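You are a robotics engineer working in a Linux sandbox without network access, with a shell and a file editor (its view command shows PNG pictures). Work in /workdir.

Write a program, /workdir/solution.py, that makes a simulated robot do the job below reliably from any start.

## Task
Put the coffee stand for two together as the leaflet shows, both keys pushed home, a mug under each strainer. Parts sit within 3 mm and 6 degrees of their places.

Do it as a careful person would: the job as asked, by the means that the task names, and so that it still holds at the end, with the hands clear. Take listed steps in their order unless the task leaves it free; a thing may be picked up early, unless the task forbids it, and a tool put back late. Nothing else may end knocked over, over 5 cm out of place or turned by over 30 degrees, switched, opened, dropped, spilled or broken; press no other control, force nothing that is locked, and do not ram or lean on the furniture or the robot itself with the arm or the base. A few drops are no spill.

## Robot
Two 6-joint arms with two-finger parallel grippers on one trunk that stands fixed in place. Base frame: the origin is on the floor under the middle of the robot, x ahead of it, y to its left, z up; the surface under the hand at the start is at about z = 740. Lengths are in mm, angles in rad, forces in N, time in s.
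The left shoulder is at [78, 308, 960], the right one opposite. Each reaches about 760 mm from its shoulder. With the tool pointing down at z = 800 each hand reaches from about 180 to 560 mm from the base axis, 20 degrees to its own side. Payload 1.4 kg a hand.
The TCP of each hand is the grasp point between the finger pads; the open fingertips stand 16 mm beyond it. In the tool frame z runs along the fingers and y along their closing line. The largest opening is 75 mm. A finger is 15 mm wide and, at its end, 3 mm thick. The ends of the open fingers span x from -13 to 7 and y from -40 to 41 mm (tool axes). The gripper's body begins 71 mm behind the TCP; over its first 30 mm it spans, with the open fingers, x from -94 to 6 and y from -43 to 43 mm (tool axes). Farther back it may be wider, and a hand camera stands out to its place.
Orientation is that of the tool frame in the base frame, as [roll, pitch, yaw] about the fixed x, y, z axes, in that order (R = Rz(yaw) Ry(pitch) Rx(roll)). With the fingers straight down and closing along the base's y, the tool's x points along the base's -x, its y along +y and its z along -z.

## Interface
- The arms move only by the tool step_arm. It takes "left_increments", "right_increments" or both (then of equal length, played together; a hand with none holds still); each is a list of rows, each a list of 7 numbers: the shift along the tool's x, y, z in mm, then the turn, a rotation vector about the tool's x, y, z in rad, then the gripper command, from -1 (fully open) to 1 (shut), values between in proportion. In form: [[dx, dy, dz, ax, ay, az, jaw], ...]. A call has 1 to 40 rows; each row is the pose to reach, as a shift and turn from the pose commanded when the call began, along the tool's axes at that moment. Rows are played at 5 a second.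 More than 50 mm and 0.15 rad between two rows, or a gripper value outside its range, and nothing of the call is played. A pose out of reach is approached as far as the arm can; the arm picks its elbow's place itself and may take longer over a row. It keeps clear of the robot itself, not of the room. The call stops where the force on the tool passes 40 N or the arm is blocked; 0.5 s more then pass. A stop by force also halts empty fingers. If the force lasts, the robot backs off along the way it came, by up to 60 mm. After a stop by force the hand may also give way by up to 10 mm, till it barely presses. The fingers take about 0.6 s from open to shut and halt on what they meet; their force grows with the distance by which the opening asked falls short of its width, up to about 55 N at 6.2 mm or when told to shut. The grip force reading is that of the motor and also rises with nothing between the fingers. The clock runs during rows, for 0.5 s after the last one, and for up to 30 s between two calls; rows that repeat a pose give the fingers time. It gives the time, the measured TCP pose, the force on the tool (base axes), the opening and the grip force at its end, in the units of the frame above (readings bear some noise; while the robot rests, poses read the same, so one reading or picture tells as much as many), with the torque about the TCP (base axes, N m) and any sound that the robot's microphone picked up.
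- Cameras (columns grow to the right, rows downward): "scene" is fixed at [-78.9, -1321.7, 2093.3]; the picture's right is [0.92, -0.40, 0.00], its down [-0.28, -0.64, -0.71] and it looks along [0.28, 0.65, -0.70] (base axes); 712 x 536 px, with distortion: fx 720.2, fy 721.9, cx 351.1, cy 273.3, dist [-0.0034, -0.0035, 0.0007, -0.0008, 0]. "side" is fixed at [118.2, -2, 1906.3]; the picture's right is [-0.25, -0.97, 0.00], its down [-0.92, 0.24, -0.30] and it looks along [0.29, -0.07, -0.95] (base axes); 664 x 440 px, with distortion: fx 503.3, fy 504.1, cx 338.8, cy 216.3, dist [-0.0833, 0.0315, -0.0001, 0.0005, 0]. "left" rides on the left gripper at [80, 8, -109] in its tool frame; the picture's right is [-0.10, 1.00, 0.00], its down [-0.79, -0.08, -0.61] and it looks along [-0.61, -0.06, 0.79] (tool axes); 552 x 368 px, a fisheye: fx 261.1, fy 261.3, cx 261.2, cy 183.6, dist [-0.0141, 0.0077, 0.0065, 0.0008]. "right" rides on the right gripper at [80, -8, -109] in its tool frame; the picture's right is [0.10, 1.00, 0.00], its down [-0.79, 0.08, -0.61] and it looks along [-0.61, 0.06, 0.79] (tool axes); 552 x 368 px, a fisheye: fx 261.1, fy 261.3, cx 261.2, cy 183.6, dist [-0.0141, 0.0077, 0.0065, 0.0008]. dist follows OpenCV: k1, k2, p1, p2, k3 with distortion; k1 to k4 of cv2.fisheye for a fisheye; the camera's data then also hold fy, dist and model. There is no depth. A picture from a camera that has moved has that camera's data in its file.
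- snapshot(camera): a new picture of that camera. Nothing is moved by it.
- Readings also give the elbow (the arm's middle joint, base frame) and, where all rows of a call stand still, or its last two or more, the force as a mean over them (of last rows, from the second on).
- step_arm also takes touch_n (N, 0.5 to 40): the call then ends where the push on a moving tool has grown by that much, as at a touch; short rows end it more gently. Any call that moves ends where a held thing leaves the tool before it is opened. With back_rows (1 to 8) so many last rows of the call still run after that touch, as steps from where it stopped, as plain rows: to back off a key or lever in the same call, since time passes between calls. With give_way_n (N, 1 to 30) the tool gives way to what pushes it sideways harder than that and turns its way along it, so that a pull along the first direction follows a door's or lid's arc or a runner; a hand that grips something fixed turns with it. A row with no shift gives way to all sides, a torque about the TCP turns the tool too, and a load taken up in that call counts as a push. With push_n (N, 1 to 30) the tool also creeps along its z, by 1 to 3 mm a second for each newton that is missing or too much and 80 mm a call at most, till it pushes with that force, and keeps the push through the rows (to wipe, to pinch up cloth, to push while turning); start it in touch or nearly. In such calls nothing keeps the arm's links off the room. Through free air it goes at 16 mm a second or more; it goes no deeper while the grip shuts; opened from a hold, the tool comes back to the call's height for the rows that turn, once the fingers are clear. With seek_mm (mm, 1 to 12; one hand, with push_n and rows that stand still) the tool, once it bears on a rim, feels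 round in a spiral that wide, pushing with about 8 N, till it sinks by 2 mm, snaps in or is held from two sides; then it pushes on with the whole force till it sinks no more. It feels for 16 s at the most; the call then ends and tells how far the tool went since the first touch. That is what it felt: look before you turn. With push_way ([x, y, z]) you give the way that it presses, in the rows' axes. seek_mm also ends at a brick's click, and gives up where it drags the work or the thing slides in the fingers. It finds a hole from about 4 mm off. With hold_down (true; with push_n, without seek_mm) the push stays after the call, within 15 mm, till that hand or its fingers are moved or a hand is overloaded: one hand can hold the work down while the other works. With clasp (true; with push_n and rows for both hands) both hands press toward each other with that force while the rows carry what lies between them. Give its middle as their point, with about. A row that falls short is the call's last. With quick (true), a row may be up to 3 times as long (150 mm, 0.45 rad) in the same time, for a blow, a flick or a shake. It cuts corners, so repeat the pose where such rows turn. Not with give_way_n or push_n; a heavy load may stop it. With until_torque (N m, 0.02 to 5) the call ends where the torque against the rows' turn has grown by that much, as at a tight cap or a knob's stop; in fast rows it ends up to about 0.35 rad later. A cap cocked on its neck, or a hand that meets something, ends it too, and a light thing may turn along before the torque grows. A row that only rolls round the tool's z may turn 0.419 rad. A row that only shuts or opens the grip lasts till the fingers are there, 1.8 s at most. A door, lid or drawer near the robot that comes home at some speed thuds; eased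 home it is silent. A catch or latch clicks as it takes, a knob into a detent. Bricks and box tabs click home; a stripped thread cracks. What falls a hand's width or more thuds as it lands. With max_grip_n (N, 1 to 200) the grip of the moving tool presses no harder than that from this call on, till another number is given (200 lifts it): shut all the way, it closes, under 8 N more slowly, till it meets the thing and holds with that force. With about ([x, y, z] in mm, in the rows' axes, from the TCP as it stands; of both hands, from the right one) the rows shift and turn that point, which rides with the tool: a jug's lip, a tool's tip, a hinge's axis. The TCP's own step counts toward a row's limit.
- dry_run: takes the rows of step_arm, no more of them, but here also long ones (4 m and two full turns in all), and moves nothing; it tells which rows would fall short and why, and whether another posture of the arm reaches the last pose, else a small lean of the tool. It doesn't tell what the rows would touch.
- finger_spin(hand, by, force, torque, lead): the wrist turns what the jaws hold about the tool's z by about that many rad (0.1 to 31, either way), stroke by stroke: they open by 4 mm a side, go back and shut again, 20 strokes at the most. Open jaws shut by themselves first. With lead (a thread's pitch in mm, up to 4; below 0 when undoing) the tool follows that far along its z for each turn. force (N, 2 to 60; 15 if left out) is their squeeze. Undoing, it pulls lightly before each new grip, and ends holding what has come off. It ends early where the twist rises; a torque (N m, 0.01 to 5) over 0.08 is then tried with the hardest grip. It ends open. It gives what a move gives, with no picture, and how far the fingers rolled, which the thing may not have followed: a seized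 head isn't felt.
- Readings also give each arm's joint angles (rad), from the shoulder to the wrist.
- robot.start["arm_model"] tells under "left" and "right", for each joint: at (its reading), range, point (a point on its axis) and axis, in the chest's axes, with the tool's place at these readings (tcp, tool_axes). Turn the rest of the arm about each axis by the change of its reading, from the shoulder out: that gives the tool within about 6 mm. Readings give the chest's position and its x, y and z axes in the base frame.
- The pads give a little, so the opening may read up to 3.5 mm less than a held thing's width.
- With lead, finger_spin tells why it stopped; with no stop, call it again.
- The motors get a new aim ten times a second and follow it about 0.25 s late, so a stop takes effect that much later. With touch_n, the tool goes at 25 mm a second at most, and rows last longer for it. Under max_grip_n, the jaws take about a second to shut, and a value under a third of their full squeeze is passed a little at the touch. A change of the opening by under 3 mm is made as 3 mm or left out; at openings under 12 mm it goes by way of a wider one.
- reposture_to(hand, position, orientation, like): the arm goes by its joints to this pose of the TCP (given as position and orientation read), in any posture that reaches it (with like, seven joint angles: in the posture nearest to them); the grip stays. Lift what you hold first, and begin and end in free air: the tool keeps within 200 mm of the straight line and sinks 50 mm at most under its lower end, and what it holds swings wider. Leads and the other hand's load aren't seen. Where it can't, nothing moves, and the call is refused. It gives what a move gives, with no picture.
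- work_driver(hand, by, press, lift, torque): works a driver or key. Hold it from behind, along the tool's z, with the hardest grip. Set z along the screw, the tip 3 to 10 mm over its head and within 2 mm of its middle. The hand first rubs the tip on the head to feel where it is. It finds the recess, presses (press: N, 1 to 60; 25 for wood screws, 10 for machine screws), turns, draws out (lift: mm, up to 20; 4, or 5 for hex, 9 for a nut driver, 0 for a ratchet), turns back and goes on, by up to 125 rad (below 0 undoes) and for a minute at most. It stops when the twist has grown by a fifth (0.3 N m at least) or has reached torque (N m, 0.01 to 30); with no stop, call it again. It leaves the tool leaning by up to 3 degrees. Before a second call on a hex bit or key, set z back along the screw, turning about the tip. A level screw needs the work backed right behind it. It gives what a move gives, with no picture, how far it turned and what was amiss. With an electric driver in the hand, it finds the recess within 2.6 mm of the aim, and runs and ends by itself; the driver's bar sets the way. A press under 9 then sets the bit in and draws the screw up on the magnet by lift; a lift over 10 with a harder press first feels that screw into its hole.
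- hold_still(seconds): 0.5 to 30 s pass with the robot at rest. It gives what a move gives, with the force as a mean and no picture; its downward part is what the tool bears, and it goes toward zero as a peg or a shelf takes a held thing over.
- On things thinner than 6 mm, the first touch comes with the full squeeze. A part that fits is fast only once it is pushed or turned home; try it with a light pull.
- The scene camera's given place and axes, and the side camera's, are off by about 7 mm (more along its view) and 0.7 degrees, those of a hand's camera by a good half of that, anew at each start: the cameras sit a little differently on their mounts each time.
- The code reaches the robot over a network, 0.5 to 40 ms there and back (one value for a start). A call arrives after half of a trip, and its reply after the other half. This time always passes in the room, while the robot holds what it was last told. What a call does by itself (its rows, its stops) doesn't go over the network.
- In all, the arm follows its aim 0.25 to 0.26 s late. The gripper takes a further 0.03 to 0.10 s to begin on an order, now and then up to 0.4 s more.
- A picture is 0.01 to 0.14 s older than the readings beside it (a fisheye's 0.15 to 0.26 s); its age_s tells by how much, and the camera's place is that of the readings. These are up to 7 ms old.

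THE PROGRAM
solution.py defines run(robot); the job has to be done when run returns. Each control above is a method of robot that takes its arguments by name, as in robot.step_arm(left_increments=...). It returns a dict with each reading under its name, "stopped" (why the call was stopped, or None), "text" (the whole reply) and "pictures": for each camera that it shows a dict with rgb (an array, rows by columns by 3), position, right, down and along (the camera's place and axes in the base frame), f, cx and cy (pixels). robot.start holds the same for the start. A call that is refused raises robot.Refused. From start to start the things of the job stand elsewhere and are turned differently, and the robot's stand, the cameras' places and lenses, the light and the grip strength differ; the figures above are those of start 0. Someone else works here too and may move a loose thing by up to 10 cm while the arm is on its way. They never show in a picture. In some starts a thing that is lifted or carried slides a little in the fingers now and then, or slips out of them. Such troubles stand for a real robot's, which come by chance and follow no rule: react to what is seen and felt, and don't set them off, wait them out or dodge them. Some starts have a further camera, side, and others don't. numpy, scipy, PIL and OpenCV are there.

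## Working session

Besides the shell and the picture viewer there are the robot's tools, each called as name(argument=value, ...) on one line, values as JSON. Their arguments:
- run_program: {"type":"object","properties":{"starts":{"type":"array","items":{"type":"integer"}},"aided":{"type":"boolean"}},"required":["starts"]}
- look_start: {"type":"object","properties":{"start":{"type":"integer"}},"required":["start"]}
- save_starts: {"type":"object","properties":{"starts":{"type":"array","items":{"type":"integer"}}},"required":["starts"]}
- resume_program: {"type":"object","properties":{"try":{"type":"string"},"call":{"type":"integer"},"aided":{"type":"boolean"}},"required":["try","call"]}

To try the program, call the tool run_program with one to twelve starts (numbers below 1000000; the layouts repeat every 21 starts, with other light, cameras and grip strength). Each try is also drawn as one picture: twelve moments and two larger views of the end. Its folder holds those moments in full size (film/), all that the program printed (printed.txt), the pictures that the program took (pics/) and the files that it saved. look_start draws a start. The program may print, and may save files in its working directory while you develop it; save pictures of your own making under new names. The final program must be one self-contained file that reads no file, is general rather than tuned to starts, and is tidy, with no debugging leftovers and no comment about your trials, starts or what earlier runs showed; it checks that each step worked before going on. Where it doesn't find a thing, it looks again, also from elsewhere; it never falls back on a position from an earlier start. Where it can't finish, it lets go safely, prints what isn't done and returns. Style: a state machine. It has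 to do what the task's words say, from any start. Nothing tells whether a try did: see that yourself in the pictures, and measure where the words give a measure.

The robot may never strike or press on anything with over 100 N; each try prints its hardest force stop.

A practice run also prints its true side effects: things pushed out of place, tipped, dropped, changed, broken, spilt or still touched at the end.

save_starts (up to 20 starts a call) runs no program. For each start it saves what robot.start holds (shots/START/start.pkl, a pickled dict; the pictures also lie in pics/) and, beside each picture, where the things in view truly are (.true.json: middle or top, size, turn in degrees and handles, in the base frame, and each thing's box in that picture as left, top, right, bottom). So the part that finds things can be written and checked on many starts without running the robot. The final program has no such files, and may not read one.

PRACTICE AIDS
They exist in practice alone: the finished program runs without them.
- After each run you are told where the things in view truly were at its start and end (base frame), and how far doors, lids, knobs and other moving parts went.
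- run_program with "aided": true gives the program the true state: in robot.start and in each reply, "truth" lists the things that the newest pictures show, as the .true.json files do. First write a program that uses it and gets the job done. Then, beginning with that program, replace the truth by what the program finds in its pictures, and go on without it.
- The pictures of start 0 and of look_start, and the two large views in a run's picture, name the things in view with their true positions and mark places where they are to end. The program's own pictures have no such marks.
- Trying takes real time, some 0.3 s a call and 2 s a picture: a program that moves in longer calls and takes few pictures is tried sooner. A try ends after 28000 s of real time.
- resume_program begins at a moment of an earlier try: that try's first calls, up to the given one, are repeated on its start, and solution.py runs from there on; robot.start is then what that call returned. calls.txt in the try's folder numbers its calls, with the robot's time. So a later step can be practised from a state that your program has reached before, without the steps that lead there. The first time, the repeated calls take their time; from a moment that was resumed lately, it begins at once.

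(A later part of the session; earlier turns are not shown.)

```bash
cd /workdir && sed -n 1,330p src/m_machine.py
```

```text
# -------------------------------------------------------------------------------------------- state machine

@dataclass(eq=False)
class Seat:
    """A place on the stand, in the frame of the base, with the part that is fitted there and the goes it took."""
    kind: Kind
    local: np.ndarray
    part: Thing = None
    goes: int = 0


class Assembly:
    """The state machine. Each state is a method that does one step, checks it and gives the next state."""
    PATIENCE = 14  # troubles in a row

    def __init__(self, robot):
        self.robot, self.world = robot, World(robot.start)
        self.arms = {hand: Arm(robot, self.world, hand) for hand in HANDS}
        self.seats = [Seat(KINDS[name], local) for name, places in STEPS for local in places]
        self.base, self.leaflet = self.world.add("base", BASE), self.world.add("leaflet", LEAFLET)
        for seat in sorted(self.seats, key=lambda seat: -seat.kind.shape.radius * (seat.kind.name != "strainer")):
            self.world.add(seat.kind.name, seat.kind.shape)
        self.part = self.move = self.seat = self.watcher = None
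        self.avoided, self.readied, self.doubted = [], [], []
        self.inspections = ["crest", None]  # the steps before which the stand is looked over
        self.troubles = self.goes = self.transfers = self.pushes = 0

    def run(self, state=None):
        state = state or self.survey
        while state:
            try:
                state = self.enter(state)
            except Exception as trouble:  # whatever it is, the robot isn't left with a part in its hand
                print("Trouble:", trouble)
                self.troubles += 1
                state = self.recover if self.troubles < self.PATIENCE else self.give_up

    def enter(self, state):
        return state()

    # Seats.

    def open_seats(self, name=None):
        return [seat for seat in self.seats if not seat.part and name in (None, seat.kind.name)]

    def place(self, seat):
        """The pose of a seat, going by the part that bears it."""
        hosts = [other for other in self.seats if other.part and other.kind.name == seat.kind.host]
        if not hosts:
            return self.base.pose @ seat.local
        host = min(hosts, key=lambda other: apart(other.local, seat.local)[0])
        return host.part.pose @ inverse(host.local) @ seat.local

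    def misfit(self, part, goal):
        """How far a part is from a pose, in mm and degrees, leaving out the turns that don't change it."""
        angle = apart(goal @ part.kind.twins, part.pose)[1].min()
        if len(part.kind.twins) > 2:
            angle = np.degrees(np.arccos(min(1, goal[:3, Z] @ part.pose[:3, Z])))
        return length((part.pose - goal)[:3] @ [0, 0, part.shape.middle[Z], 1] * [1, 1, 0.7]), angle

    # Looking.

    def look(self, camera, fingers=False):
        """Takes a picture, learns from it, and searches it for the things that are missing."""
        world = self.world
        if camera in HANDS and not world.still:
            self.arms[camera].rest()
            world.still = True
        view = View(self.robot.snapshot(camera=camera)["pictures"][camera], world.cameras[camera])
        if fingers:
            world.observe(view, world.limbs[camera].fingers)
        view.fits = world.observe(view, [thing for thing in world.present() if thing.shape.clear])
        for thing, fit in view.fits.items():
            if thing.status == "loose":
                world.judge(view, thing, fit)
        if view.fisheye and self.sees(view, self.part) and self.part.status in ("loose", "held"):
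            world.turn_right(view, self.part, 20)
        world.map_table(view)
        for thing in world.things:
            if thing.status == "missing" and (sighting := world.spot(view, thing)):
                world.adopt(view, thing, sighting)
        return view

    def sees(self, view, thing):
        return bool(view) and thing in view.fits and view.fits[thing].quality > GOOD_FIT

    def fixed_cameras(self):
        return sorted(set(self.world.cameras) - set(HANDS), reverse=True)

    def scene(self, hand, *ignored):
        limbs = self.world.limbs
        things = [thing for thing in self.world.present() if thing not in ignored and thing is not limbs[hand].held]
        scene = Scene(things, limbs[OTHER[hand]].balls(margin=ARM_MARGIN))
        if not self.world.named("rack"):
            scene.floor = TABLE + 125
        return scene

    def park(self, hand):
        side, self.watcher = 1 if hand == "left" else -1, None
        goal = pointing(WAIST[hand] + [140, side * 190, 60], side * 55, 20)
        if apart(self.world.limbs[hand].pose, goal)[0] > 30:
            self.arms[hand].travel(goal, self.scene(hand))

    def watch(self, hand, points, beside=None, reserved=()):
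        """Brings a free hand's camera to where it shows some points well, and looks. Gives the view, or None.

        It leaves room for the other arm to take its tool to the reserved poses.
        """
        arm, scene = self.arms[hand], self.scene(hand)
        scene.balls = loft(scene.balls, *[self.world.limbs[OTHER[hand]].balls(tool, ARM_MARGIN) for tool in reserved])
        for goal in vantages(self.world, hand, scene, points, beside)[:3]:
            try:
                arm.travel(goal, self.scene(hand))
                arm.set_gap(75)
                return self.look(hand)
            except Trouble as trouble:
                print("No view:", trouble)
        return None

    def watch_with_either(self, points, beside=None):
        for hand in sorted(HANDS, key=lambda hand: length(points.mean(0) - WAIST[hand])):
            if not self.world.limbs[hand].held:
                if not self.world.limbs[OTHER[hand]].held:
                    self.park(OTHER[hand])
                view = self.watch(hand, points, beside)
                if view:
                    return view
        return None

    def measure_held(self, share=1.0):
        """Sees how the part sits in the fingers, with the other hand's camera too if that is watching or has to."""
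        part, hand = self.part, self.world.holder(self.part).hand
        self.world.loosen(part, share)
        if any([self.sees(self.look(camera), part) for camera in (hand, self.watcher) if camera]):
            return
        self.world.loosen(part, 2.5)
        view = self.watch(OTHER[hand], part.points, self.world.cameras[hand].pose[:3, 3])
        seen = self.sees(view, part) | self.sees(self.look(hand), part)
        self.park(OTHER[hand])
        if not seen:
            raise Trouble(f"the {part.name} doesn't show well in the fingers")

    # Planning.

    def plan(self, part):
        """Plans a part's next move. One that isn't due yet is only moved if it would be hard to take later."""
        seats = self.open_seats(part.name)
        goals = np.array([self.place(seat) for seat in seats]) @ pose(part.kind.short * unit(part.kind.entry))
        before = list(itertools.takewhile(lambda seat: seat not in seats, self.open_seats()))
        self.part, self.move, roomy = part, None, None
        for leeway in (0, 1):
            scene = Scene([thing for thing in self.world.present() if thing is not part])
            scene.leeway = leeway
            planner, stops = Planner(self.world, part, scene, self.avoided), self.world.stops(part)
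            scene.shapes += [(seat.kind.shape, self.place(seat)) for seat in before]
            later = Planner(self.world, part, scene, self.avoided).plan(goals, stops) if before else None
            if later and later.cost < 7 and part.status == "loose":
                return None
            self.move = planner.plan(goals, stops, stop_first=bool(before))
            if later and part.status == "loose" and not (self.move and self.move.cost < later.cost - 1):
                return None
            cautious = part.status == "loose" or not self.transfers and part.name != "dish"
            if self.move and (self.move.ending == "seat" or cautious):
                break
            roomy = self.move = roomy or self.move
        if self.move:
            self.seat = seats[apart(goals, self.move.goal)[0].argmin()]
        return self.move

    def plan_stop(self):
        """Plans to put the held part down wherever that is easiest."""
        part, stops = self.part, self.world.stops(self.part)
        scene = Scene([thing for thing in self.world.present() if thing is not part])
        scene.leeway, self.move, self.troubles = 1, None, self.troubles + 1
        if len(stops):
            planner = Planner(self.world, part, scene)
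            costs = planner.costs(stops, (0, 0, self.world.lift(part)), np.isfinite(planner.taking))
            move = planner.cheapest(costs, stops, "stop")
            self.move = move if np.isfinite(move.cost) else None
        return self.move

    def tool_for(self, placed):
        """The pose of the tool that puts the held part at a pose."""
        return placed @ inverse(self.part.frame.local)

    def goal(self, back=0.0):
        """The pose of the tool that has the held part so far from where the hand is to leave it in its seat."""
        kind, seat = self.part.kind, self.place(self.seat)
        twin = kind.twins[apart(seat @ kind.twins, self.move.goal)[1].argmin()]
        aside = {"key": shift(z=1.3 + max(0, back - 14) / 2), "strainer": shift(y=-min(5, back / 5))}
        return self.tool_for(seat @ twin @ pose((kind.short + back) * unit(kind.entry)) @ aside.get(kind.name, pose()))

    def require_room(self):
        """Makes sure that the hand can take the part into its seat as it now sits in the fingers."""
        limb, scene = self.world.holder(self.part), Scene([thing for thing in self.world.present() if thing is not self.part])
        tools, scene.leeway = np.array([self.goal(), self.goal(self.part.kind.engagement + 7)]), 1.8
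        room = np.isfinite(posture_costs(limb.linkage, scene, tools, hand_balls(limb.hand, limb.gap))).all()
        if not room or self.misfit(self.part, self.place(self.seat))[1] > 20:
            raise Trouble(f"the {self.part.name} has shifted in the fingers")

    def sway(self, lean):
        """Takes the stand to lean along its length, as the play in its joints allows, by so many mm give or take as many."""
        belief = self.world.belief
        twists = np.zeros(len(belief.mean))
        for seat in self.seats:
            if seat.part and seat.kind.snug:
                seat.part.put("fitted", seat.local, spread(0.5, 0.15), self.base.frame)
                tipping = adjoint(shift(z=20)) @ np.eye(6)[4] / (SHELF - FOOT - 27)
                twists[seat.part.frame.slots] = tipping if seat.kind.name == "post" else adjoint(inverse(seat.local))[:, X]
        belief.mean += lean * twists
        belief.covariance += lean ** 2 * np.outer(twists, twists)

    # Taking and leaving.

    def way_out(self, hand, grasp, placed):
        """The pose from which an open hand comes in for a grasp, or to which it leaves."""
        tool, scene = placed @ grasp.tools, self.scene(hand, self.part)
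        scene.leeway = 1
        cost, chosen = exit_costs(self.world.limbs[hand].linkage, scene, tool[None], grasp[None])
        return tool @ pose(EXITS[chosen[0] if np.isfinite(cost[0]) else grasp.exits.argmax()])

    def close_in(self, hand, grasp, target):
        """Comes up to a grasp on a target, looks at the part once more, and puts the open fingers round it."""
        arm, part = self.arms[hand], self.part
        arm.set_gap(min(grasp.openings, arm.limb.gap + 0.3))
        for _ in range(3):
            expected = target()
            arm.travel(self.way_out(hand, grasp, expected), self.scene(hand))
            arm.set_gap(grasp.openings)
            seen = self.sees(self.look(hand), part) or part.status == "fitted"
            distance, angle = apart(expected, target())
            if not seen or part.status == "missing" or distance > 25 or angle > 25:
                raise Trouble(f"the {part.name} isn't where it was")
            if distance < 6 and angle < 6:
                break
        tool, start = target() @ grasp.tools, self.way_out(hand, grasp, target())
        arm.nudge(start)
        arm.glide(between(start, tool, 0.55))
        arm.settle(between(start, tool, 0.55), 1.5, way=unit((tool - start)[:3, 3]))
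        arm.glide(tool, 7)
        arm.settle(tool, 1.2)

    def take(self, hand, grasp):
        """Shuts a hand on the part, which settles into the nearest grasp that suits the width that the fingers read."""
        limb, part, grasps = self.world.limbs[hand], self.part, self.part.kind.candidates
        self.close_in(hand, grasp, lambda: part.pose)
        self.arms[hand].set_gap(0)
        (distance, angle), excess = apart(grasps.tools, grasp.tools), limb.gap - grasps.widths
        misses = np.where((excess > -5) & (excess < 7 + 0.3 * angle), distance + angle / 3 + np.abs(excess + 1), np.inf)
        if limb.gap < 1 or misses.min() > 38:
            self.leave(hand, grasp)
            part.frame.shake(spread((5, 5, 0.5), (1, 1, 8)), part.shape.middle)
            raise Trouble(f"the fingers don't hold the {part.name}")
        self.world.hold(limb, part, replace(grasps[misses.argmin()], exits=grasp.exits))
        self.world.loosen(part, misses.min() / 25)

    def leave(self, hand, grasp):
        """Opens the fingers from a grasp and draws the hand away."""
        arm = self.arms[hand]
        way_out = self.way_out(hand, grasp, arm.limb.pose @ inverse(grasp.tools))
        arm.set_gap(grasp.openings)
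        arm.glide(between(arm.limb.pose, way_out, 0.4), 7)
        arm.glide(way_out, 20)

    def let_go(self, status, local, sigmas, parent=None):
        """Leaves the held part, which is then taken to be near a pose."""
        part, limb = self.part, self.world.holder(self.part)
        grasp = replace(limb.grasp, tools=inverse(part.frame.local))
        limb.unload()
        part.put(status, local, sigmas, parent)
        if part.kind.snug:
            self.arms[limb.hand].ease_open(7)
        self.leave(limb.hand, grasp)

    def count_transfer(self):
        self.transfers += 1
        if self.transfers % 7 == 0:
            raise Trouble(f"the {self.part.name} keeps changing hands")

    def lower(self):
        """Leaves the held part at the stop that is planned."""
        arm, part, goal = self.arms[self.move.hand], self.part, self.move.goal
        lift = self.world.lift(part)
        self.park(OTHER[arm.hand])
        arm.travel(arm.first_in_reach(*shift(z=[lift + 8, lift]) @ self.tool_for(goal)), self.scene(arm.hand))
        self.measure_held()
        arm.settle(shift(z=lift) @ self.tool_for(goal), 1.5)
        arm.glide(shift(z=20 if part.name == "crest" else 11) @ self.tool_for(goal))
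        if arm.press(self.tool_for(goal), DOWN, part.frame.local[:3, 3]) > (12 if part.name == "strainer" else 8):
            arm.glide(shift(z=lift) @ self.tool_for(goal))
            raise Trouble(f"the {part.name} meets something on its way down")
        self.let_go("loose", goal, spread((3, 3, 0.5), (0.5, 0.5, 4)))
        if goal[Z, :3] @ part.kind.rests[0][Z, :3] > 0.9:
            part.dropped = False

    # States.

    def survey(self):
        """Finds the things with the fixed cameras, and relates the hands' cameras to them."""
        for hand in HANDS:
            self.park(hand)
        for camera in self.fixed_cameras():
            self.look(camera)
        middle = np.mean([thing.pose[:3, 3] for thing in self.world.present()] or [(500, 0, TABLE)], 0)
        for hand in HANDS:
            toward = middle - WAIST[hand]
            yaw = np.degrees(np.arctan2(toward[Y], toward[X]))
            for swing, roll in ((0, 0), (-20 * np.sign(yaw), 60 * np.sign(yaw))):
                goal = pose(WAIST[hand]) @ turn(Z, yaw + swing) @ pointing((290, 0, 10), 0, 0, roll)
                self.arms[hand].travel(goal, self.scene(hand))
                self.look(hand, fingers=True)
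            self.park(hand)
        return self.locate

    def locate(self):
        """Looks from ever new places until every thing is found and has been seen from near by."""
        world, visited, view = self.world, [np.zeros(3)], None
        self.troubles += 1
        overviews = itertools.cycle([None, *self.fixed_cameras(), None, None, None])
        for _ in range(60 if self.troubles < self.PATIENCE else 0):
            if world.doubtful():
                thing = world.doubtful()[0]
                beside = view.frame.pose[:3, 3] if self.sees(view, thing) else None
                thing.looks += 1
                view = self.watch_with_either(thing.points, beside if thing.dropped or thing.looks > 1 else None)
                if thing.status == "loose" and thing.looks > 2:
                    thing.confirmed = self.sees(view, thing)
                    if not thing.confirmed:
```

```bash
cd /workdir && sed -n 331,640p src/m_machine.py
```

```text
                        thing.lose()
            elif world.missing() and (camera := next(overviews)):
                self.look(camera)
            elif world.missing():
                visited.append(world.likely_spot(visited))
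                again = view and length(visited[-1] - visited[-2]) < 30
                view = self.watch_with_either(visited[-1][None], view.frame.pose[:3, 3] if again else None)
            else:
                if not world.named("rack"):
                    world.add_fixtures()
                return self.choose
        print("Not found:", ", ".join(thing.name for thing in world.missing()))
        return self.give_up

    def choose(self):
        """Picks the next part in the leaflet's order and plans its first move."""
        world = self.world
        for hand in HANDS:
            self.park(hand)
        for camera in self.fixed_cameras():
            self.look(camera)
            if not world.missing():
                break
        if world.missing() or world.doubtful():
            return self.locate
        name = self.open_seats()[0].kind.name if self.open_seats() else None
        if name in self.inspections:
            self.inspections.remove(name)
            return self.inspect
        if self.doubted:
            return self.reopen
        if not name:
            return None
        for part in world.named("board") + world.named("key") if name == "post" else ():
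            if part.status == "loose" and part not in self.readied:
                if self.plan(part):
                    return self.fetch
                self.readied.append(part)
        parts = [part for part in world.named(name) if part.status == "loose"]
        parts.sort(key=lambda part: (part is not self.part, cdist([part.pose[:3, 3]], list(WAIST.values())).min()))
        for part in parts:
            if self.plan(part):
                return self.fetch
        for part in parts:
            part.confirmed, part.looks = False, 0
        self.troubles += 2
        raise Trouble(f"no way to bring a {name} to its place")

    def fetch(self):
        """Takes the part and lifts it."""
        arm, lift = self.arms[self.move.hand], self.world.lift(self.part)
        self.park(OTHER[arm.hand])
        self.part.hints, self.part.searches = [self.part.pose], 0
        self.take(arm.hand, self.move.grasp)
        clear = shift(z=lift) @ arm.limb.pose
        arm.glide(clear, 9)
        arm.settle(clear, 5, self.part.frame.local[:3, 3])
        return self.carry

    def carry(self):
        """Sees how the part sits in the fingers, and plans from there."""
        self.measure_held()
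        if not self.plan(self.part) and not self.plan_stop():
            raise Trouble(f"no way on with the {self.part.name}")
        return {"seat": self.bring, "stop": self.set_down, "hand": self.hand_over}[self.move.ending]

    def set_down(self):
        """Puts the part down at a stop, to take it anew."""
        part = self.part
        self.count_transfer()
        self.lower()
        self.look(self.move.hand)
        due = part.name == self.open_seats()[0].kind.name
        return self.fetch if due and part.status == "loose" and self.plan(part) else self.choose

    def hand_over(self):
        """Passes the part to the other hand."""
        move, part = self.move, self.part
        giver, taker = self.arms[move.hand], self.arms[OTHER[move.hand]]
        self.count_transfer()
        self.park(taker.hand)
        giver.travel(move.goal @ move.grasp.tools, self.scene(giver.hand))
        giver.settle(move.goal @ move.grasp.tools, 3)
        self.measure_held()
        self.take(taker.hand, move.taker)
        self.leave(giver.hand, move.grasp)
        self.park(giver.hand)
        return self.carry

    def bring(self):
        """Brings the part up to its seat, and the other hand's camera to where it shows the two from another side."""
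        arm, part = self.arms[self.move.hand], self.part
        entry = length(part.kind.entry)
        self.park(OTHER[arm.hand])
        standoffs = [self.goal(back) for back in (entry + 8, entry, part.kind.engagement + 7)]
        arm.travel(arm.first_in_reach(*standoffs), self.scene(arm.hand))
        arm.settle(arm.first_in_reach(*standoffs[1:]), 2)
        self.measure_held()
        way = -part.pose[:3, :3] @ unit(part.kind.entry)
        nose = part.points[part.points @ way > (part.points @ way).max() - (22 if part.kind.snug else 99)]
        if part.name != "dish":
            points, reserved = loft(nose, nose + 0.4 * entry * way), (self.goal(), self.goal(entry / 2))
            self.world.loosen(part, bool(part.kind.short))
            if self.watch(OTHER[arm.hand], points, arm.limb.camera.pose[:3, 3], reserved):
                self.watcher = OTHER[arm.hand]
        self.goes = 0
        self.require_room()
        return self.line_up

    def line_up(self):
        """Holds the part just before the rim of its seat, and measures both again."""
        arm, part = self.arms[self.move.hand], self.part
        before = self.goal(part.kind.engagement + 7)
        arm.glide(before, 8)
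        arm.settle(before, 1.8, part.frame.local[:3, 3])
        self.goes += 1
        if self.goes > 6:
            raise Trouble(f"the {part.name} doesn't go into its seat")
        if self.watcher or self.goes > 1:
            self.measure_held(0.4)
            self.require_room()
        return self.insert

    def insert(self):
        """Presses the part gently into its seat. If it lands on the rim, or askew, it is lined up anew."""
        arm, part, kind = self.arms[self.move.hand], self.part, self.part.kind
        way = -self.place(self.seat)[:3, :3] @ unit(kind.entry)
        aside = np.cross(way, RANDOM.normal(size=3)) * 0.6 * (kind.snug and self.goes > 2)
        nose = carry(part.frame.local, [-24 * unit(kind.entry) * bool(kind.short)])[0]
        gates, guided = ((kind.engagement,), kind.engagement - 5) if kind.snug else ((kind.engagement, 0), -np.inf)
        if kind.name == "strainer":
            arm.glide(self.goal(14), 6)
        lead = 10 + min(self.goes, 4) * kind.snug + (not kind.snug)
        rocking = kind.snug * (0.3 if kind.name == "board" else 1.3)
        short = arm.press(pose(aside) @ self.goal(), way, nose, gates, guided, -5 * kind.snug, lead, rocking)
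        if short > (5 if kind.short else 3):
            self.base.frame.shake(spread((0.5, 0.5, 0), (0, 0, 0.2)))
            return self.line_up
        if kind.short:
            return self.feed
        self.measure_held(0.4)
        goal = self.goal() @ part.frame.local
        distance, angle = self.misfit(part, pose(0.5 * way * ((part.pose - goal)[:3, 3] @ way)) @ goal)
        tolerance = (6, 6) if kind.snug else (1.3 + 0.2 * self.goes + 0.6 * (kind.name == "dish"), 2.5 + 0.4 * self.goes)
        return self.release if distance < tolerance[0] and angle < tolerance[1] else self.line_up

    def feed(self):
        """A key that rubs makes the stand lean away. Feeds it on by as much, and lets the stand come upright again."""
        arm, part, upright = self.arms[self.move.hand], self.part, self.place(self.seat)
        way = upright[:3, X]
        try:
            for go in range(3):
                self.sway(4 * self.seat.local[X, X])
                self.measure_held(0.4)
                lean = (self.place(self.seat) - upright)[:3, 3] @ way
                lack = (self.place(self.seat) - part.pose)[:3, 3] @ way - part.kind.short
                distance, angle = self.misfit(part, upright @ shift(lean - lack - part.kind.short))
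                if go == 2 or not -2 < lack < 9:
                    break
                arm.press(pose(lack * way) @ arm.limb.pose, way, (0, 0, 0), guided=np.inf, lead=10 + min(self.goes, 4))
        finally:
            self.sway(0)
        if lean > 3:
            arm.glide(pose((1 - lean) * way) @ arm.limb.pose, 3)
        return self.release if lack < min(self.goes, 4) and distance < 6 and angle < 7 else self.line_up

    def release(self):
        """Lets go of the part in its seat. One that the seat doesn't guide comes to rest flat on it."""
        part, placed = self.part, self.part.pose
        play = spread((4 if part.kind.short else 1.5, 1.5, 1.5), 2)
        if not part.kind.snug:
            middle = shift(z=part.shape.middle[Z])
            seat = self.place(self.seat) @ middle
            placed = seat @ from_twist(to_twist(inverse(seat) @ placed @ middle) * [1, 1, 0, 0, 0, 1]) @ inverse(middle)
            play = spread((1.5, 1.5, 0.5), (0.5, 0.5, 4))
        self.seat.goes += 1
        self.let_go("fitted", inverse(self.base.pose) @ placed, play, self.base.frame)
        self.base.frame.shake(spread((1, 1, 0), (0, 0, 0.4)))
        return self.check

    def drive(self):
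        """Pushes a key home by pinching its head against the tenon, which leaves the stand where it is."""
        part, seat, options = self.part, self.seat, []
        seat.goes += 1
        scene = Scene([thing for thing in self.world.present() if thing is not part])
        scene.leeway = 1
        for hand in HANDS:
            linkage, costs = self.world.limbs[hand].linkage, KEY_PINCHES.costs
            for grasps in (KEY_REACHES, KEY_PINCHES):
                tools = self.place(seat) @ grasps.tools
                costs = costs + np.maximum(posture_costs(linkage, scene, tools, hand_balls(hand, grasps.openings)),
                                           exit_costs(linkage, scene, tools, grasps)[0])
            options.append((costs.min(), hand, costs.argmin()))
        cost, hand, best = min(options)
        if not np.isfinite(cost):
            raise Trouble("no way to push the key home")
        arm, self.move, rise = self.arms[hand], Move(cost, hand, KEY_PINCHES[best], "seat", self.place(seat)), 0
        self.park(OTHER[hand])
        reach, pinch = KEY_REACHES[best], KEY_PINCHES[best]
        for _ in range(3):
            self.close_in(hand, reach, lambda: self.place(seat) @ shift(z=rise))
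            arm.close_during(inverse(reach.tools) @ pinch.tools, pinch.widths + 9)
            arm.settle(self.place(seat) @ shift(z=rise) @ pinch.tools, 1.2)
            out = arm.pinch(pinch.widths + 1.5) - pinch.widths
            self.leave(hand, replace(pinch, openings=np.clip(out + 46, 46, 75)))
            if out > -5:
                part.put("fitted", seat.local @ shift(x=-max(0, out)), spread((3, 0.5, 0.5), 1), self.base.frame)
            if -5 < out < 1.5:
                break
            rise += 2 * np.sign(out)
        self.pushes += 1
        if self.pushes < 12:
            self.doubted += [other for other in self.seats if other.part and other.kind.short and other not in self.doubted]
        return self.check

    def check(self):
        """Measures how the part sits, from more than one side unless its seat guides it, and has it redone if need be."""
        def within(*limits):
            return (self.misfit(part, self.place(seat)) < np.array(limits)).all()

        part, seat = self.part, self.seat
        allowed = np.maximum((part.kind.allowance, 4.2), (2.8, 5.5) if seat.goes > 2 + bool(part.kind.short) else 0)
        view, sights = self.look(self.move.hand if self.move else "left"), 0
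        for _ in range(3):
            sights += self.sees(view, part)
            if sights >= 2 - part.kind.snug and (within(*allowed) or part.kind.short and not within(6, 180)):
                break
            if not within(*allowed):
                part.frame.shake(spread((1, 1, 0.3), (0.3, 0.3, 2)), part.shape.middle)
            view = self.watch_with_either(part.points, view.frame.pose[:3, 3] if view else None)
        if not sights:
            part.lose(*self.place(seat) @ pose(np.outer([0, 0.5, 1], part.kind.entry) * bool(part.kind.short)))
            part.dropped = True
            raise Trouble(f"the {part.name} isn't in its seat")
        if not within(*allowed):
            if part.kind.short and within(30, 15):
                self.troubles += 1
                return self.drive if self.troubles < self.PATIENCE else self.give_up
            part.status = "loose"
            raise Trouble(f"the {part.name} sits badly")
        if part.kind.snug:
            part.put("fitted", seat.local, spread(0.5, 0.15), self.base.frame)
        seat.part, seat.goes, self.avoided, self.troubles, self.transfers = part, 0, [], 0, 0
        return self.choose

    def recover(self):
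        """After a trouble: goes on with a part that is still in the fingers, or else looks for it anew."""
        part, limb = self.part, self.world.holder(self.part) if self.part else None
        if self.move:
            self.avoided.append((self.move.hand, self.move.grasp.tools))
        if limb and self.arms[limb.hand].grips():
            return self.carry
        if limb:
            limb.unload()
            part.lose(*part.hints, *[self.place(seat) for seat in self.open_seats(part.name)])
            part.dropped = True
        elif part and part.status == "fitted" and not self.seat.part:
            return self.check
        elif part and part.status == "loose":
            part.confirmed, part.looks, part.evidence = False, 0, 0
        return self.choose if self.world.named("rack") else self.survey

    def inspect(self):
        """Looks the stand over from both sides. The keys, which slide easily, and what has shifted are checked anew."""
        done = [seat for seat in self.seats if seat.part]
        for seat in done:
            seat.part.frame.shake(spread(0.5, 0.3) if seat.kind.snug else spread((1.5, 1.5, 0.5), (0.7, 0.7, 2)))
        for hand in HANDS:
            self.watch(hand, loft(*[seat.part.points for seat in done]))
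            self.park(hand)
        for seat in done:
            distance, angle = self.misfit(seat.part, self.place(seat))
            if distance > 2.8 or angle > 5.5 or seat.kind.short:
                if seat.kind.name in ("mug", "key", "crest", "strainer"):
                    self.doubted.append(seat)
                else:
                    print(f"Not done: a {seat.kind.name} is {distance:.0f} mm and {angle:.0f} degrees from its place.")
        return self.choose

    def reopen(self):
        """Takes up a seat again, to see how its part sits now."""
        self.seat, self.move = self.doubted.pop(0), None
        self.part, self.seat.part = self.seat.part, None
        self.part.frame.shake(spread((2.5, 0.5, 0.5), 1))
        return self.check

    def give_up(self):
        """Puts down what a hand holds, draws the hands back, and tells what is left to do."""
        for step in (self.put_away, *[partial(self.park, hand) for hand in HANDS]):
            try:
                step()
            except Exception as trouble:
                print("Trouble:", trouble)
        print("Not done:", ", ".join(seat.kind.name for seat in self.open_seats()))
        return None

    def put_away(self):
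        limb = self.part and self.world.holder(self.part)
        if limb and self.plan_stop():
            self.lower()
        elif limb:
            self.arms[limb.hand].press(pose([0, 0, TABLE - limb.pose[Z, 3]]) @ limb.pose, DOWN, (0, 0, 0))
            self.let_go("loose", self.part.pose, spread(5, 5))


def run(robot):
    Assembly(robot).run()
```

```bash
cd /workdir && cat src/f_parts.py src/h_arm.py
```

```text
# ---------------------------------------------------------------------------------------------------- parts

@dataclass
class Grasps:
    """Poses of the tool in a part's frame. Each has the width that it holds, the opening to come with, a cost,
    and for each of the EXITS whether the open hand gets clear of the part that way."""
    tools: np.ndarray
    widths: np.ndarray
    openings: np.ndarray
    costs: np.ndarray
    exits: np.ndarray

    def __getitem__(self, chosen):
        return Grasps(*(values[chosen] for values in vars(self).values()))

    def __add__(self, other):
        return Grasps(*map(np.concatenate, zip(vars(self).values(), vars(other).values())))

    def __len__(self):
        return len(self.tools)


EXITS = np.array([rotation(Y, np.radians(angle))[:, Z] * -way for way in (58, 38) for angle in (0, 35, 70, -35)])


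def pinches(frames, width, opening, cost=0.0, depths=(0,), tilts=np.arange(0, 360, 5)):
    """Grasps that close along the y axes of some frames, from all round, with their middles so far along the pads."""
    tilt, roll, depth = grid(tilts, (0, 180), depths)
    tools = flat(flat(frames)[:, None] @ (turn(Y, tilt) @ turn(Z, roll) @ shift(1.5, 0, -depth)))
    costs = np.add.outer(np.broadcast_to(cost, len(flat(frames))), 0.06 * (depth - min(depths))).ravel()
    ones = np.ones(len(tools))
    return Grasps(tools, width * ones, opening * ones, costs, np.ones((len(tools), len(EXITS)), bool))


def keeping_off(shape, least, grasps):
    """Those grasps in which the shut hand leaves a shape at least so much room."""
    balls = place_balls(grasps.tools, hand_balls("left", grasps.widths))
    return grasps[(shape.distance(balls[..., :3]) - balls[..., 3]).min(1) > least]


def board_pinches(height, depths, cost):
    """Grasps of the top board: between its holes, at its ends, and beside its holes."""
    return (pinches(shift(z=height) @ CROSSWISE, 40, 60, cost, depths)
            + pinches(shift(ENDS * 125.5, 0, height) @ CROSSWISE, 65, 75, cost + 1.5, depths)
            + pinches(shift(*grid(ENDS * CUP_X, ENDS * 46, [height])), 18, 42, cost + 1.5, depths))


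@dataclass(eq=False)
class Kind:
    """A kind of part."""
    name: str
    shape: Shape
    mass: float              # in kg
    rests: np.ndarray        # how it may lie over the table's top; the usual way comes first
    twins: np.ndarray        # the turns that leave it the same
    lookalikes: np.ndarray   # the turns that leave it nearly the same
    entry: tuple             # where it sets out for its seat, in its own frame
    engagement: float        # how far it still has to go when it meets the seat's rim
    candidates: Grasps
    snug: bool = False       # whether its seat guides it
    host: str = "base"       # the part that its seat goes by
    short: float = 0         # how far from home the fingers have to leave it
    allowance: float = 3     # how far from its place it may be measured
    falls: tuple = ()        # stacks of turns with which it may land when it is dropped
    upsets: tuple = ()       # the turns that are then hard to tell from one another

    @cached_property
    def landings(self):
        """How it may lie over the table's top after a drop."""
        turns = np.concatenate([SAME[:0], *map(flat, self.falls)])
        return loft(self.rests, shift(z=-carry(turns, self.shape.corners)[..., Z].min(1)) @ turns)

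    @cached_property
    def grasps(self):
        return self.free(self.candidates)

    def free(self, candidates):
        """Those grasps whose open hand can come in clear of the part."""
        def clear(grasps, offset, least):
            balls = place_balls(grasps.tools @ pose(offset), hand_balls("left", grasps.openings))
            room = self.shape.distance(balls[..., :3]) - balls[..., 3]
            return (room.min(1) > least) & (room[:, len(FINGER_BALLS):].min(1) > 8)

        kept = []
        for some in np.array_split(np.arange(len(candidates)), len(candidates) // 500 + 1):
            grasps = candidates[some]
            grasps = grasps[clear(grasps, (0, 0, 0), 1.8)]
            for index, way in enumerate(EXITS):
                for share, least in ((1, 10), (0.2, 1.8), (0.5, 1.8)):
                    left = np.flatnonzero(grasps.exits[:, index])
                    grasps.exits[left, index] = clear(grasps[left], share * way, least)
            kept.append(grasps[grasps.exits.any(1)])
        return sum(kept[1:], kept[0])

    def slanted(self, count):
        """Random grasps of narrow places that meet them at a slant. A light part turns into line as the fingers shut."""
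        grasps = self.candidates[RANDOM.choice(np.flatnonzero(self.candidates.widths < 23), count)]
        steps = RANDOM.uniform(-1, 1, (count, 6)) * spread((3, 0, 3), (36, 5, 36))
        slants = np.degrees(length(steps[:, 3:]))
        return replace(grasps, tools=grasps.tools @ shift(z=12) @ from_twist(steps) @ shift(z=-12.5),
                       openings=grasps.widths + 16 + 0.4 * slants, costs=grasps.costs + 1 + slants / 8)


ALL_ROUND = turn(Z, np.arange(0, 360, 15))
BOTH_WAYS = turn(Z, [0, 180])
CROSSWISE = turn(Z, 90)
FROM_ABOVE = np.arange(120, 241, 5)
POST_HOLDS = np.arange(40, 190, 24)
GRIP_HOLDS = shift(0, [-60, -72], 83.3)[:, None] @ turn(Y, np.arange(0, 180, 10)) @ CROSSWISE
ENDS = np.array(SIDES)
SAME = pose()[None]
ANY_WAY = turn(Z, np.arange(0, 360, 5))
OVER = turn(X, 180)
KINDS = {kind.name: kind for kind in (
    Kind("dish", DISH, 0.06, rests=SAME, twins=ALL_ROUND, lookalikes=SAME, entry=(0, 0, 22), engagement=5,
         candidates=pinches(shift(z=14) @ ALL_ROUND[:12], 70, 75, 0, (8, 12))
         + pinches(ALL_ROUND @ shift(0, 33, 13), 4, 26, 1.5, (10,), FROM_ABOVE)
         + pinches(ALL_ROUND @ shift(0, 33, 14.3), 4, 24, 2.5, (13,), FROM_ABOVE)
         + pinches(shift(z=5) @ ALL_ROUND[:12], 69, 75, 3, (8,), np.arange(-40, 41, 10)),
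         falls=(OVER,), upsets=(shift(z=16) @ OVER,)),
    Kind("mug", MUG, 0.08, rests=SAME, twins=SAME, lookalikes=ANY_WAY, entry=(0, 0, 30), engagement=12,
         candidates=keeping_off(Shape("blue", MUG_HANDLE), 4,
                                pinches(shift(z=[38, 50])[:, None] @ ALL_ROUND[:12], 56, 74)
                                + pinches(shift(z=38) @ ALL_ROUND[:12], 56, 74, 1.5, (9,), np.arange(0, 360, 10))
                                + pinches(ALL_ROUND @ shift(0, 26.5, 56), 4, 26, 1.5, (6,), FROM_ABOVE)
                                + pinches(ALL_ROUND[::2] @ shift(26, 0, 31) @ turn(X, 90), 62, 75, 4, (0,), np.arange(230, 311, 10))),
         allowance=2.3, falls=(turn(Y, 90) @ turn(Z, [-58, 58, 100, -100, 180]), OVER), upsets=(shift(z=62) @ OVER,)),
    Kind("post", POST, 0.12, rests=shift(z=9) @ turn(Y, [-90]), twins=BOTH_WAYS,
         lookalikes=shift(z=[0, 215, 234]) @ turn(X, [0, 180, 180]), entry=(0, 0, 36), engagement=20,
         candidates=pinches(shift(z=POST_HOLDS), 50, 68, np.abs(POST_HOLDS - 112) / 120, (10, 13))
         + pinches(shift(z=POST_HOLDS) @ CROSSWISE, 18, 45, np.abs(POST_HOLDS - 112) / 120),
         snug=True, falls=(turn(X, 90),)),
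    Kind("board", BOARD, 0.18, rests=shift(z=[0, 12]), twins=SAME, lookalikes=BOTH_WAYS, entry=(0, 0, 55), engagement=39,
         candidates=board_pinches(7, (4, 8, 13), 0) + board_pinches(9.5, (13,), 1.2), snug=True),
    Kind("key", KEY, 0.01, rests=SAME, twins=SAME, lookalikes=BOTH_WAYS, entry=(-27, 0, 0), engagement=13,
         candidates=pinches(shift([-16, -20], 0, 12), 18, 36, [0, 0.2], (6, 10))
         + pinches(shift(-16, 0, 12) @ turn(Z, [-42, 42]), 24, 42, 1.5, (6, 10))
         + pinches(shift(-15, 0, 15) @ turn(Z, [-56, -30, 30, 56]), 24, 40, 2.5, (11,), FROM_ABOVE)
         + pinches(shift(z=5) @ CROSSWISE, 48, 66, 2, (12, 14))
         + pinches(shift(-16, 0, 10) @ turn(X, 90), 20, 38, 2, (8, 11))
         + keeping_off(KEY, -1, pinches(shift(4, 0, 7), 8, 28, 0.7, (10, 13))),
         snug=True, host="post", short=17, allowance=1.8, falls=(turn(X, [90, 180, 270]), turn(Y, -90)),
         upsets=tuple(shift(z=10) @ turn(X, [90, 180, 270]) @ shift(z=-10))),
    Kind("crest", CREST, 0.02, rests=shift(z=[4]), twins=BOTH_WAYS, lookalikes=SAME, entry=(0, 0, 25), engagement=12,
         candidates=pinches(shift([0, -20, 20, -32, 32], 0, [54, 48, 48, 34, 34]), 8, 30, [0, 0.2, 0.2, 0.5, 0.5], (0, 7))
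         + pinches(shift(z=32) @ turn(X, 90), 64, 75, 3, (12.5, 14)),
         snug=True, host="board", falls=(turn(X, 90),)),
    Kind("strainer", STRAINER, 0.03, rests=shift(z=[27]), twins=SAME, lookalikes=ANY_WAY, entry=(0, 0, 82), engagement=40,
         candidates=keeping_off(STRAINER, -1, pinches(GRIP_HOLDS, 14, 36, 0, (6,), np.arange(0, 360, 10))
                                + pinches(GRIP_HOLDS[1], 14, 36, 2, (12.5,), np.arange(0, 360, 10))
                                + pinches(shift(z=36) @ ALL_ROUND[:12:2], 57, 75, 5, (6,), np.arange(-100, 101, 10))),
         host="board", allowance=2.5, falls=(turn(Y, 69) @ turn(Z, [28, 152]), turn(X, 189.5))))}

# In the frame of a key's seat: pinches of its head against the tenon. They lean, so that the inner fingertip is
# over the blade and the outer one low on the head. They begin wide open and farther out, so that the inner finger
# stays by the tenon while the outer one pushes.
PINCH_LINE = shift(6, 0, 22.5) @ turn(Y, -9)
KEY_PINCHES = pinches(PINCH_LINE @ shift(-15) @ CROSSWISE, 30.7, 46, 0, (13,), np.arange(100, 261, 10))
KEY_PINCHES.costs += 2 * (1 + KEY_PINCHES.tools[:, Z, Z])
KEY_REACHES = replace(KEY_PINCHES, tools=pose(-17.5 * PINCH_LINE[:3, X]) @ KEY_PINCHES.tools,
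                      openings=np.full(len(KEY_PINCHES), 75.0))

# The leaflet's steps: each part's seat in the frame of the base, whose y axis points to the back.
FOOT, SHELF = 13.0, 222.0
STEPS = (
    ("dish", shift(ENDS * CUP_X, 0, 28)),
    ("mug", shift(ENDS * CUP_X, 0, 32.5) @ turn(Z, -90)),
    ("post", shift(ENDS * POST_X, 0, FOOT)),
    ("board", shift(z=[SHELF - 14])),
    ("key", BOTH_WAYS @ shift(-POST_X, 0, SHELF)),
    ("crest", shift(0, [CREST_Y], SHELF - 12)),
    ("strainer", shift(ENDS * CUP_X, 0, SHELF - 70)))


# --------------------------------------------------------------------------------------------------- motion

LIGHT_GRIP, FULL_GRIP = 3, 200


class Trouble(Exception):
    """A step didn't work out."""


def between(start, end, shares):
    step = to_twist(inverse(start) @ end)
    return start @ from_twist(np.multiply.outer(shares, step))


class Arm:
    """Moves one arm. Its joints are soft, so fine moves are corrected by the readings as they go."""

    def __init__(self, robot, world, hand):
        self.robot, self.world, self.hand, self.limb = robot, world, hand, world.limbs[hand]
        self.aim, self.gap, self.goal = self.limb.reading, self.limb.gap, None

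    def send(self, aims, gaps=None, **options):
        """Commands these poses, and openings with them, in a row each if they allow. Tells whether all were played."""
        starts = np.concatenate([self.aim[None], aims[:-1]])
        distance, angle = apart(starts, aims)
        counts = np.maximum(distance / 48, angle / 8).astype(int) + 1
        aims = np.concatenate([between(*leg, np.arange(1, count + 1) / count) for *leg, count in zip(starts, aims, counts)])
        gaps = np.repeat(np.broadcast_to(self.gap if gaps is None else gaps, counts.shape), counts)
        rows = np.c_[to_twist(inverse(self.aim) @ aims), np.clip(1 - gaps / 37.5, -1, 1)]
        reply = self.robot.step_arm(**{self.hand + "_increments": rows.tolist()}, **options)
        self.world.read(reply)
        played = not reply["stopped"] and "as far as the arm can" not in reply["text"]
        self.aim, self.gap, self.goal = aims[-1] if played else self.limb.reading, gaps[-1], None
        return played

    def play(self, aims):
        played = self.send(aims)
        if self.limb.held and not self.grips():
            raise Trouble(f"the {self.limb.held.name} has left the fingers")
        if not played:
            raise Trouble(f"the {self.hand} arm was stopped")

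    def grips(self):
        return self.limb.gap > self.limb.grasp.widths / 2 - 1

    def rest(self):
        self.play(self.aim[None])

    def set_gap(self, gap):
        if abs(self.gap - gap) > 1.5:
            self.send(np.repeat([self.aim], 3, 0), gap, max_grip_n=FULL_GRIP)

    def close_during(self, step, gap):
        """Narrows the opening while the tool makes a step."""
        shares = np.arange(1, 15) / 14
        self.send(between(self.aim, self.aim @ step, shares), self.gap + shares * (gap - self.gap), max_grip_n=LIGHT_GRIP)

    def pinch(self, width):
        """Shuts the fingers, no harder than it takes to get them to a width, and eases off. Gives the least gap."""
        for force in (LIGHT_GRIP, 12, FULL_GRIP):
            self.send(np.repeat([self.aim], 4, 0), 0, max_grip_n=force)
            if self.limb.gap < width:
                break
        least = self.limb.gap
        self.ease_open(12)
        return least

    def ease_open(self, by):
        """Opens the fingers bit by bit, so that nothing springs back."""
        gaps = np.repeat(self.limb.gap + np.arange(-3, by, 3.2), 3).clip(0, 75)
        self.send(np.repeat([self.aim], len(gaps), 0), gaps)

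    def first_in_reach(self, *goals):
        return next((goal for goal in goals if self.limb.linkage.reach(goal)[1] > 0.03), goals[-1])

    def travel(self, goal, scene):
        """Takes the tool through free space to a pose; the closer the quarters, the slower."""
        linkage = self.limb.linkage
        angles, room = linkage.reach(goal)
        tries = ((22, np.inf), (18, 200), (12, 100), (8, 100)) if room > 0 else ()
        found = next(filter(None, (route(self.limb, scene, angles, *terms) for terms in tries)), None)
        if not found:
            raise Trouble(f"the {self.hand} arm has no free way")
        path, clearance = loft(linkage.true_angles, found[0]), found[1]
        tools = forward(self.hand, path)[0]
        distance, angle = apart(tools[:-1], tools[1:])
        effort = np.r_[0, np.cumsum(np.maximum(distance / 42, angle / 6.2) / (clearance / 24).clip(0.3, 1))]
        marks = np.linspace(0, effort[-1], int(effort[-1]) + 2)[1:]
        aims = np.array([linkage.reading_at(angles) for angles in np.stack([np.interp(marks, effort, q) for q in path.T], 1)])
        aims = np.concatenate([between(self.aim, self.limb.reading, [0.5]), aims])
        for some in np.array_split(aims, len(aims) // 21 + 1):
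            self.play(some)

    def require_near(self, goal, distance):
        """Fine moves aren't checked against the things round the arm, so they have to be small."""
        if (apart(self.limb.pose, goal) > np.array((distance, 24))).any():
            raise Trouble(f"the {self.hand} hand isn't lined up with its work")

    def nudge(self, goal, rows=1, gain=0.7):
        """Commands the step from the last goal to a new one near by, and a share of what the tool still lacked."""
        linkage, reading = self.limb.linkage, self.limb.reading
        self.require_near(goal, 70)
        start = reading if self.goal is None else between(self.goal, reading, gain)
        target = linkage.reading_at(linkage.reach(goal)[0])
        angles = backward(self.hand, self.aim @ inverse(start) @ target)[0]
        aim = forward(self.hand, angles.clip(LOWEST + 0.005, HIGHEST - 0.005))[0]
        distance, angle = apart(self.aim, aim)
        rows = int(max(rows, distance / 15 + 1, angle / 4 + 1))
        self.play(between(self.aim, aim, np.arange(1, rows + 1) / rows))
        self.goal = target

    def settle(self, goal, within, point=(0, 0, 0), way=np.zeros(3)):
        """Corrects the tool's pose until a point that rides with it is within so many mm, or more along a way."""
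        for _ in range(5):
            error = carry(self.limb.pose, [point])[0] - carry(goal, [point])[0]
            if length(error - 0.7 * way * (error @ way)) < within and apart(self.limb.pose, goal)[1] < 0.7 * within:
                break
            self.nudge(goal, 2)

    def glide(self, goal, stride=12):
        """Goes straight to a pose in short steps."""
        start = self.limb.pose
        self.require_near(goal, 140)
        count = int(apart(start, goal)[0] / stride) + 1
        for step in between(start, goal, np.arange(1, count + 1) / count):
            self.nudge(step)

    def rock(self, way, point, degrees):
        """Turns the tool about a line along a way through a point, and takes it round a small circle across that."""
        hinge, first = pose(carry(self.limb.reading, [point])[0]), unit(np.cross(way, RANDOM.normal(size=3)))
        turned = hinge @ from_twist(np.r_[0, 0, 0, way * np.radians(degrees)]) @ inverse(hinge) @ self.aim
        circle = np.array([first, np.cross(way, first), -first, np.cross(first, way), first, 0 * way])
        self.play(pose(2.5 * circle) @ turned)

    def press(self, goal, way, point, gates=(), guided=-np.inf, end=-5, lead=11, rocking=0):
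        """Creeps along a direction through a pose until something holds the tool back, and then eases off.

        Before each gate, a distance from the pose, it waits for a point that rides with the tool to come into line.
        The command runs ahead of the tool by the lead at most. Over the last guided mm the work leads the tool
        sideways, and a push from above may be firmer; held up before that, the tool rocks to and fro by ever more
        steps of so many degrees. With an end of 0, it barely touches down. Gives how far the point stopped short.
        """
        def lack():
            return carry(goal, [point])[0] - carry(self.limb.pose, [point])[0]

        def advance(stride):
            moved = max(0, least - lack() @ way)
            return least - moved, max(0, ahead + stride - 2.5 * moved)

        def most_ahead():
            return 18 if least < guided and way @ DOWN > 0.5 else 4 if least < 3 and not end else lead

        ahead, touching, least, waits = 0, self.aim, lack() @ way, 0
        turns = [rocking * steps for steps in (-4, 3, -2, 1, 0) if rocking]
        while ahead < most_ahead() and least > end:
            if least < guided:
                goal = pose(way * (lack() @ way)) @ between(self.limb.pose, pose(-way * (lack() @ way)) @ goal, 0.7)
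            short, stride = lack() @ way, 3.5
            if any(-1 < short - gate < 5 for gate in gates):
                stride = 2 * (waits > 6 or ahead > 4 or length(lack() - short * way) < 0.7)
            waits = (waits + (not stride)) * (stride < 3)
            if self.goal is not None:
                self.goal = pose(way * ((self.limb.reading - self.goal)[:3, 3] @ way)) @ self.goal
            self.nudge(pose(way * (stride - short)) @ goal, gain=0.5)
            least, ahead = advance(stride)
            while turns and ahead >= lead and least > guided:
                self.rock(way, point, turns.pop())
                least, ahead = advance(0) if least - lack() @ way > 1 else (least, ahead)
                goal = pose(way * (lack() @ way)) @ self.limb.pose
            if ahead < 4.2:
                touching = self.aim
        self.play(between(self.aim, touching, [0.5, 1]))
        return least
```

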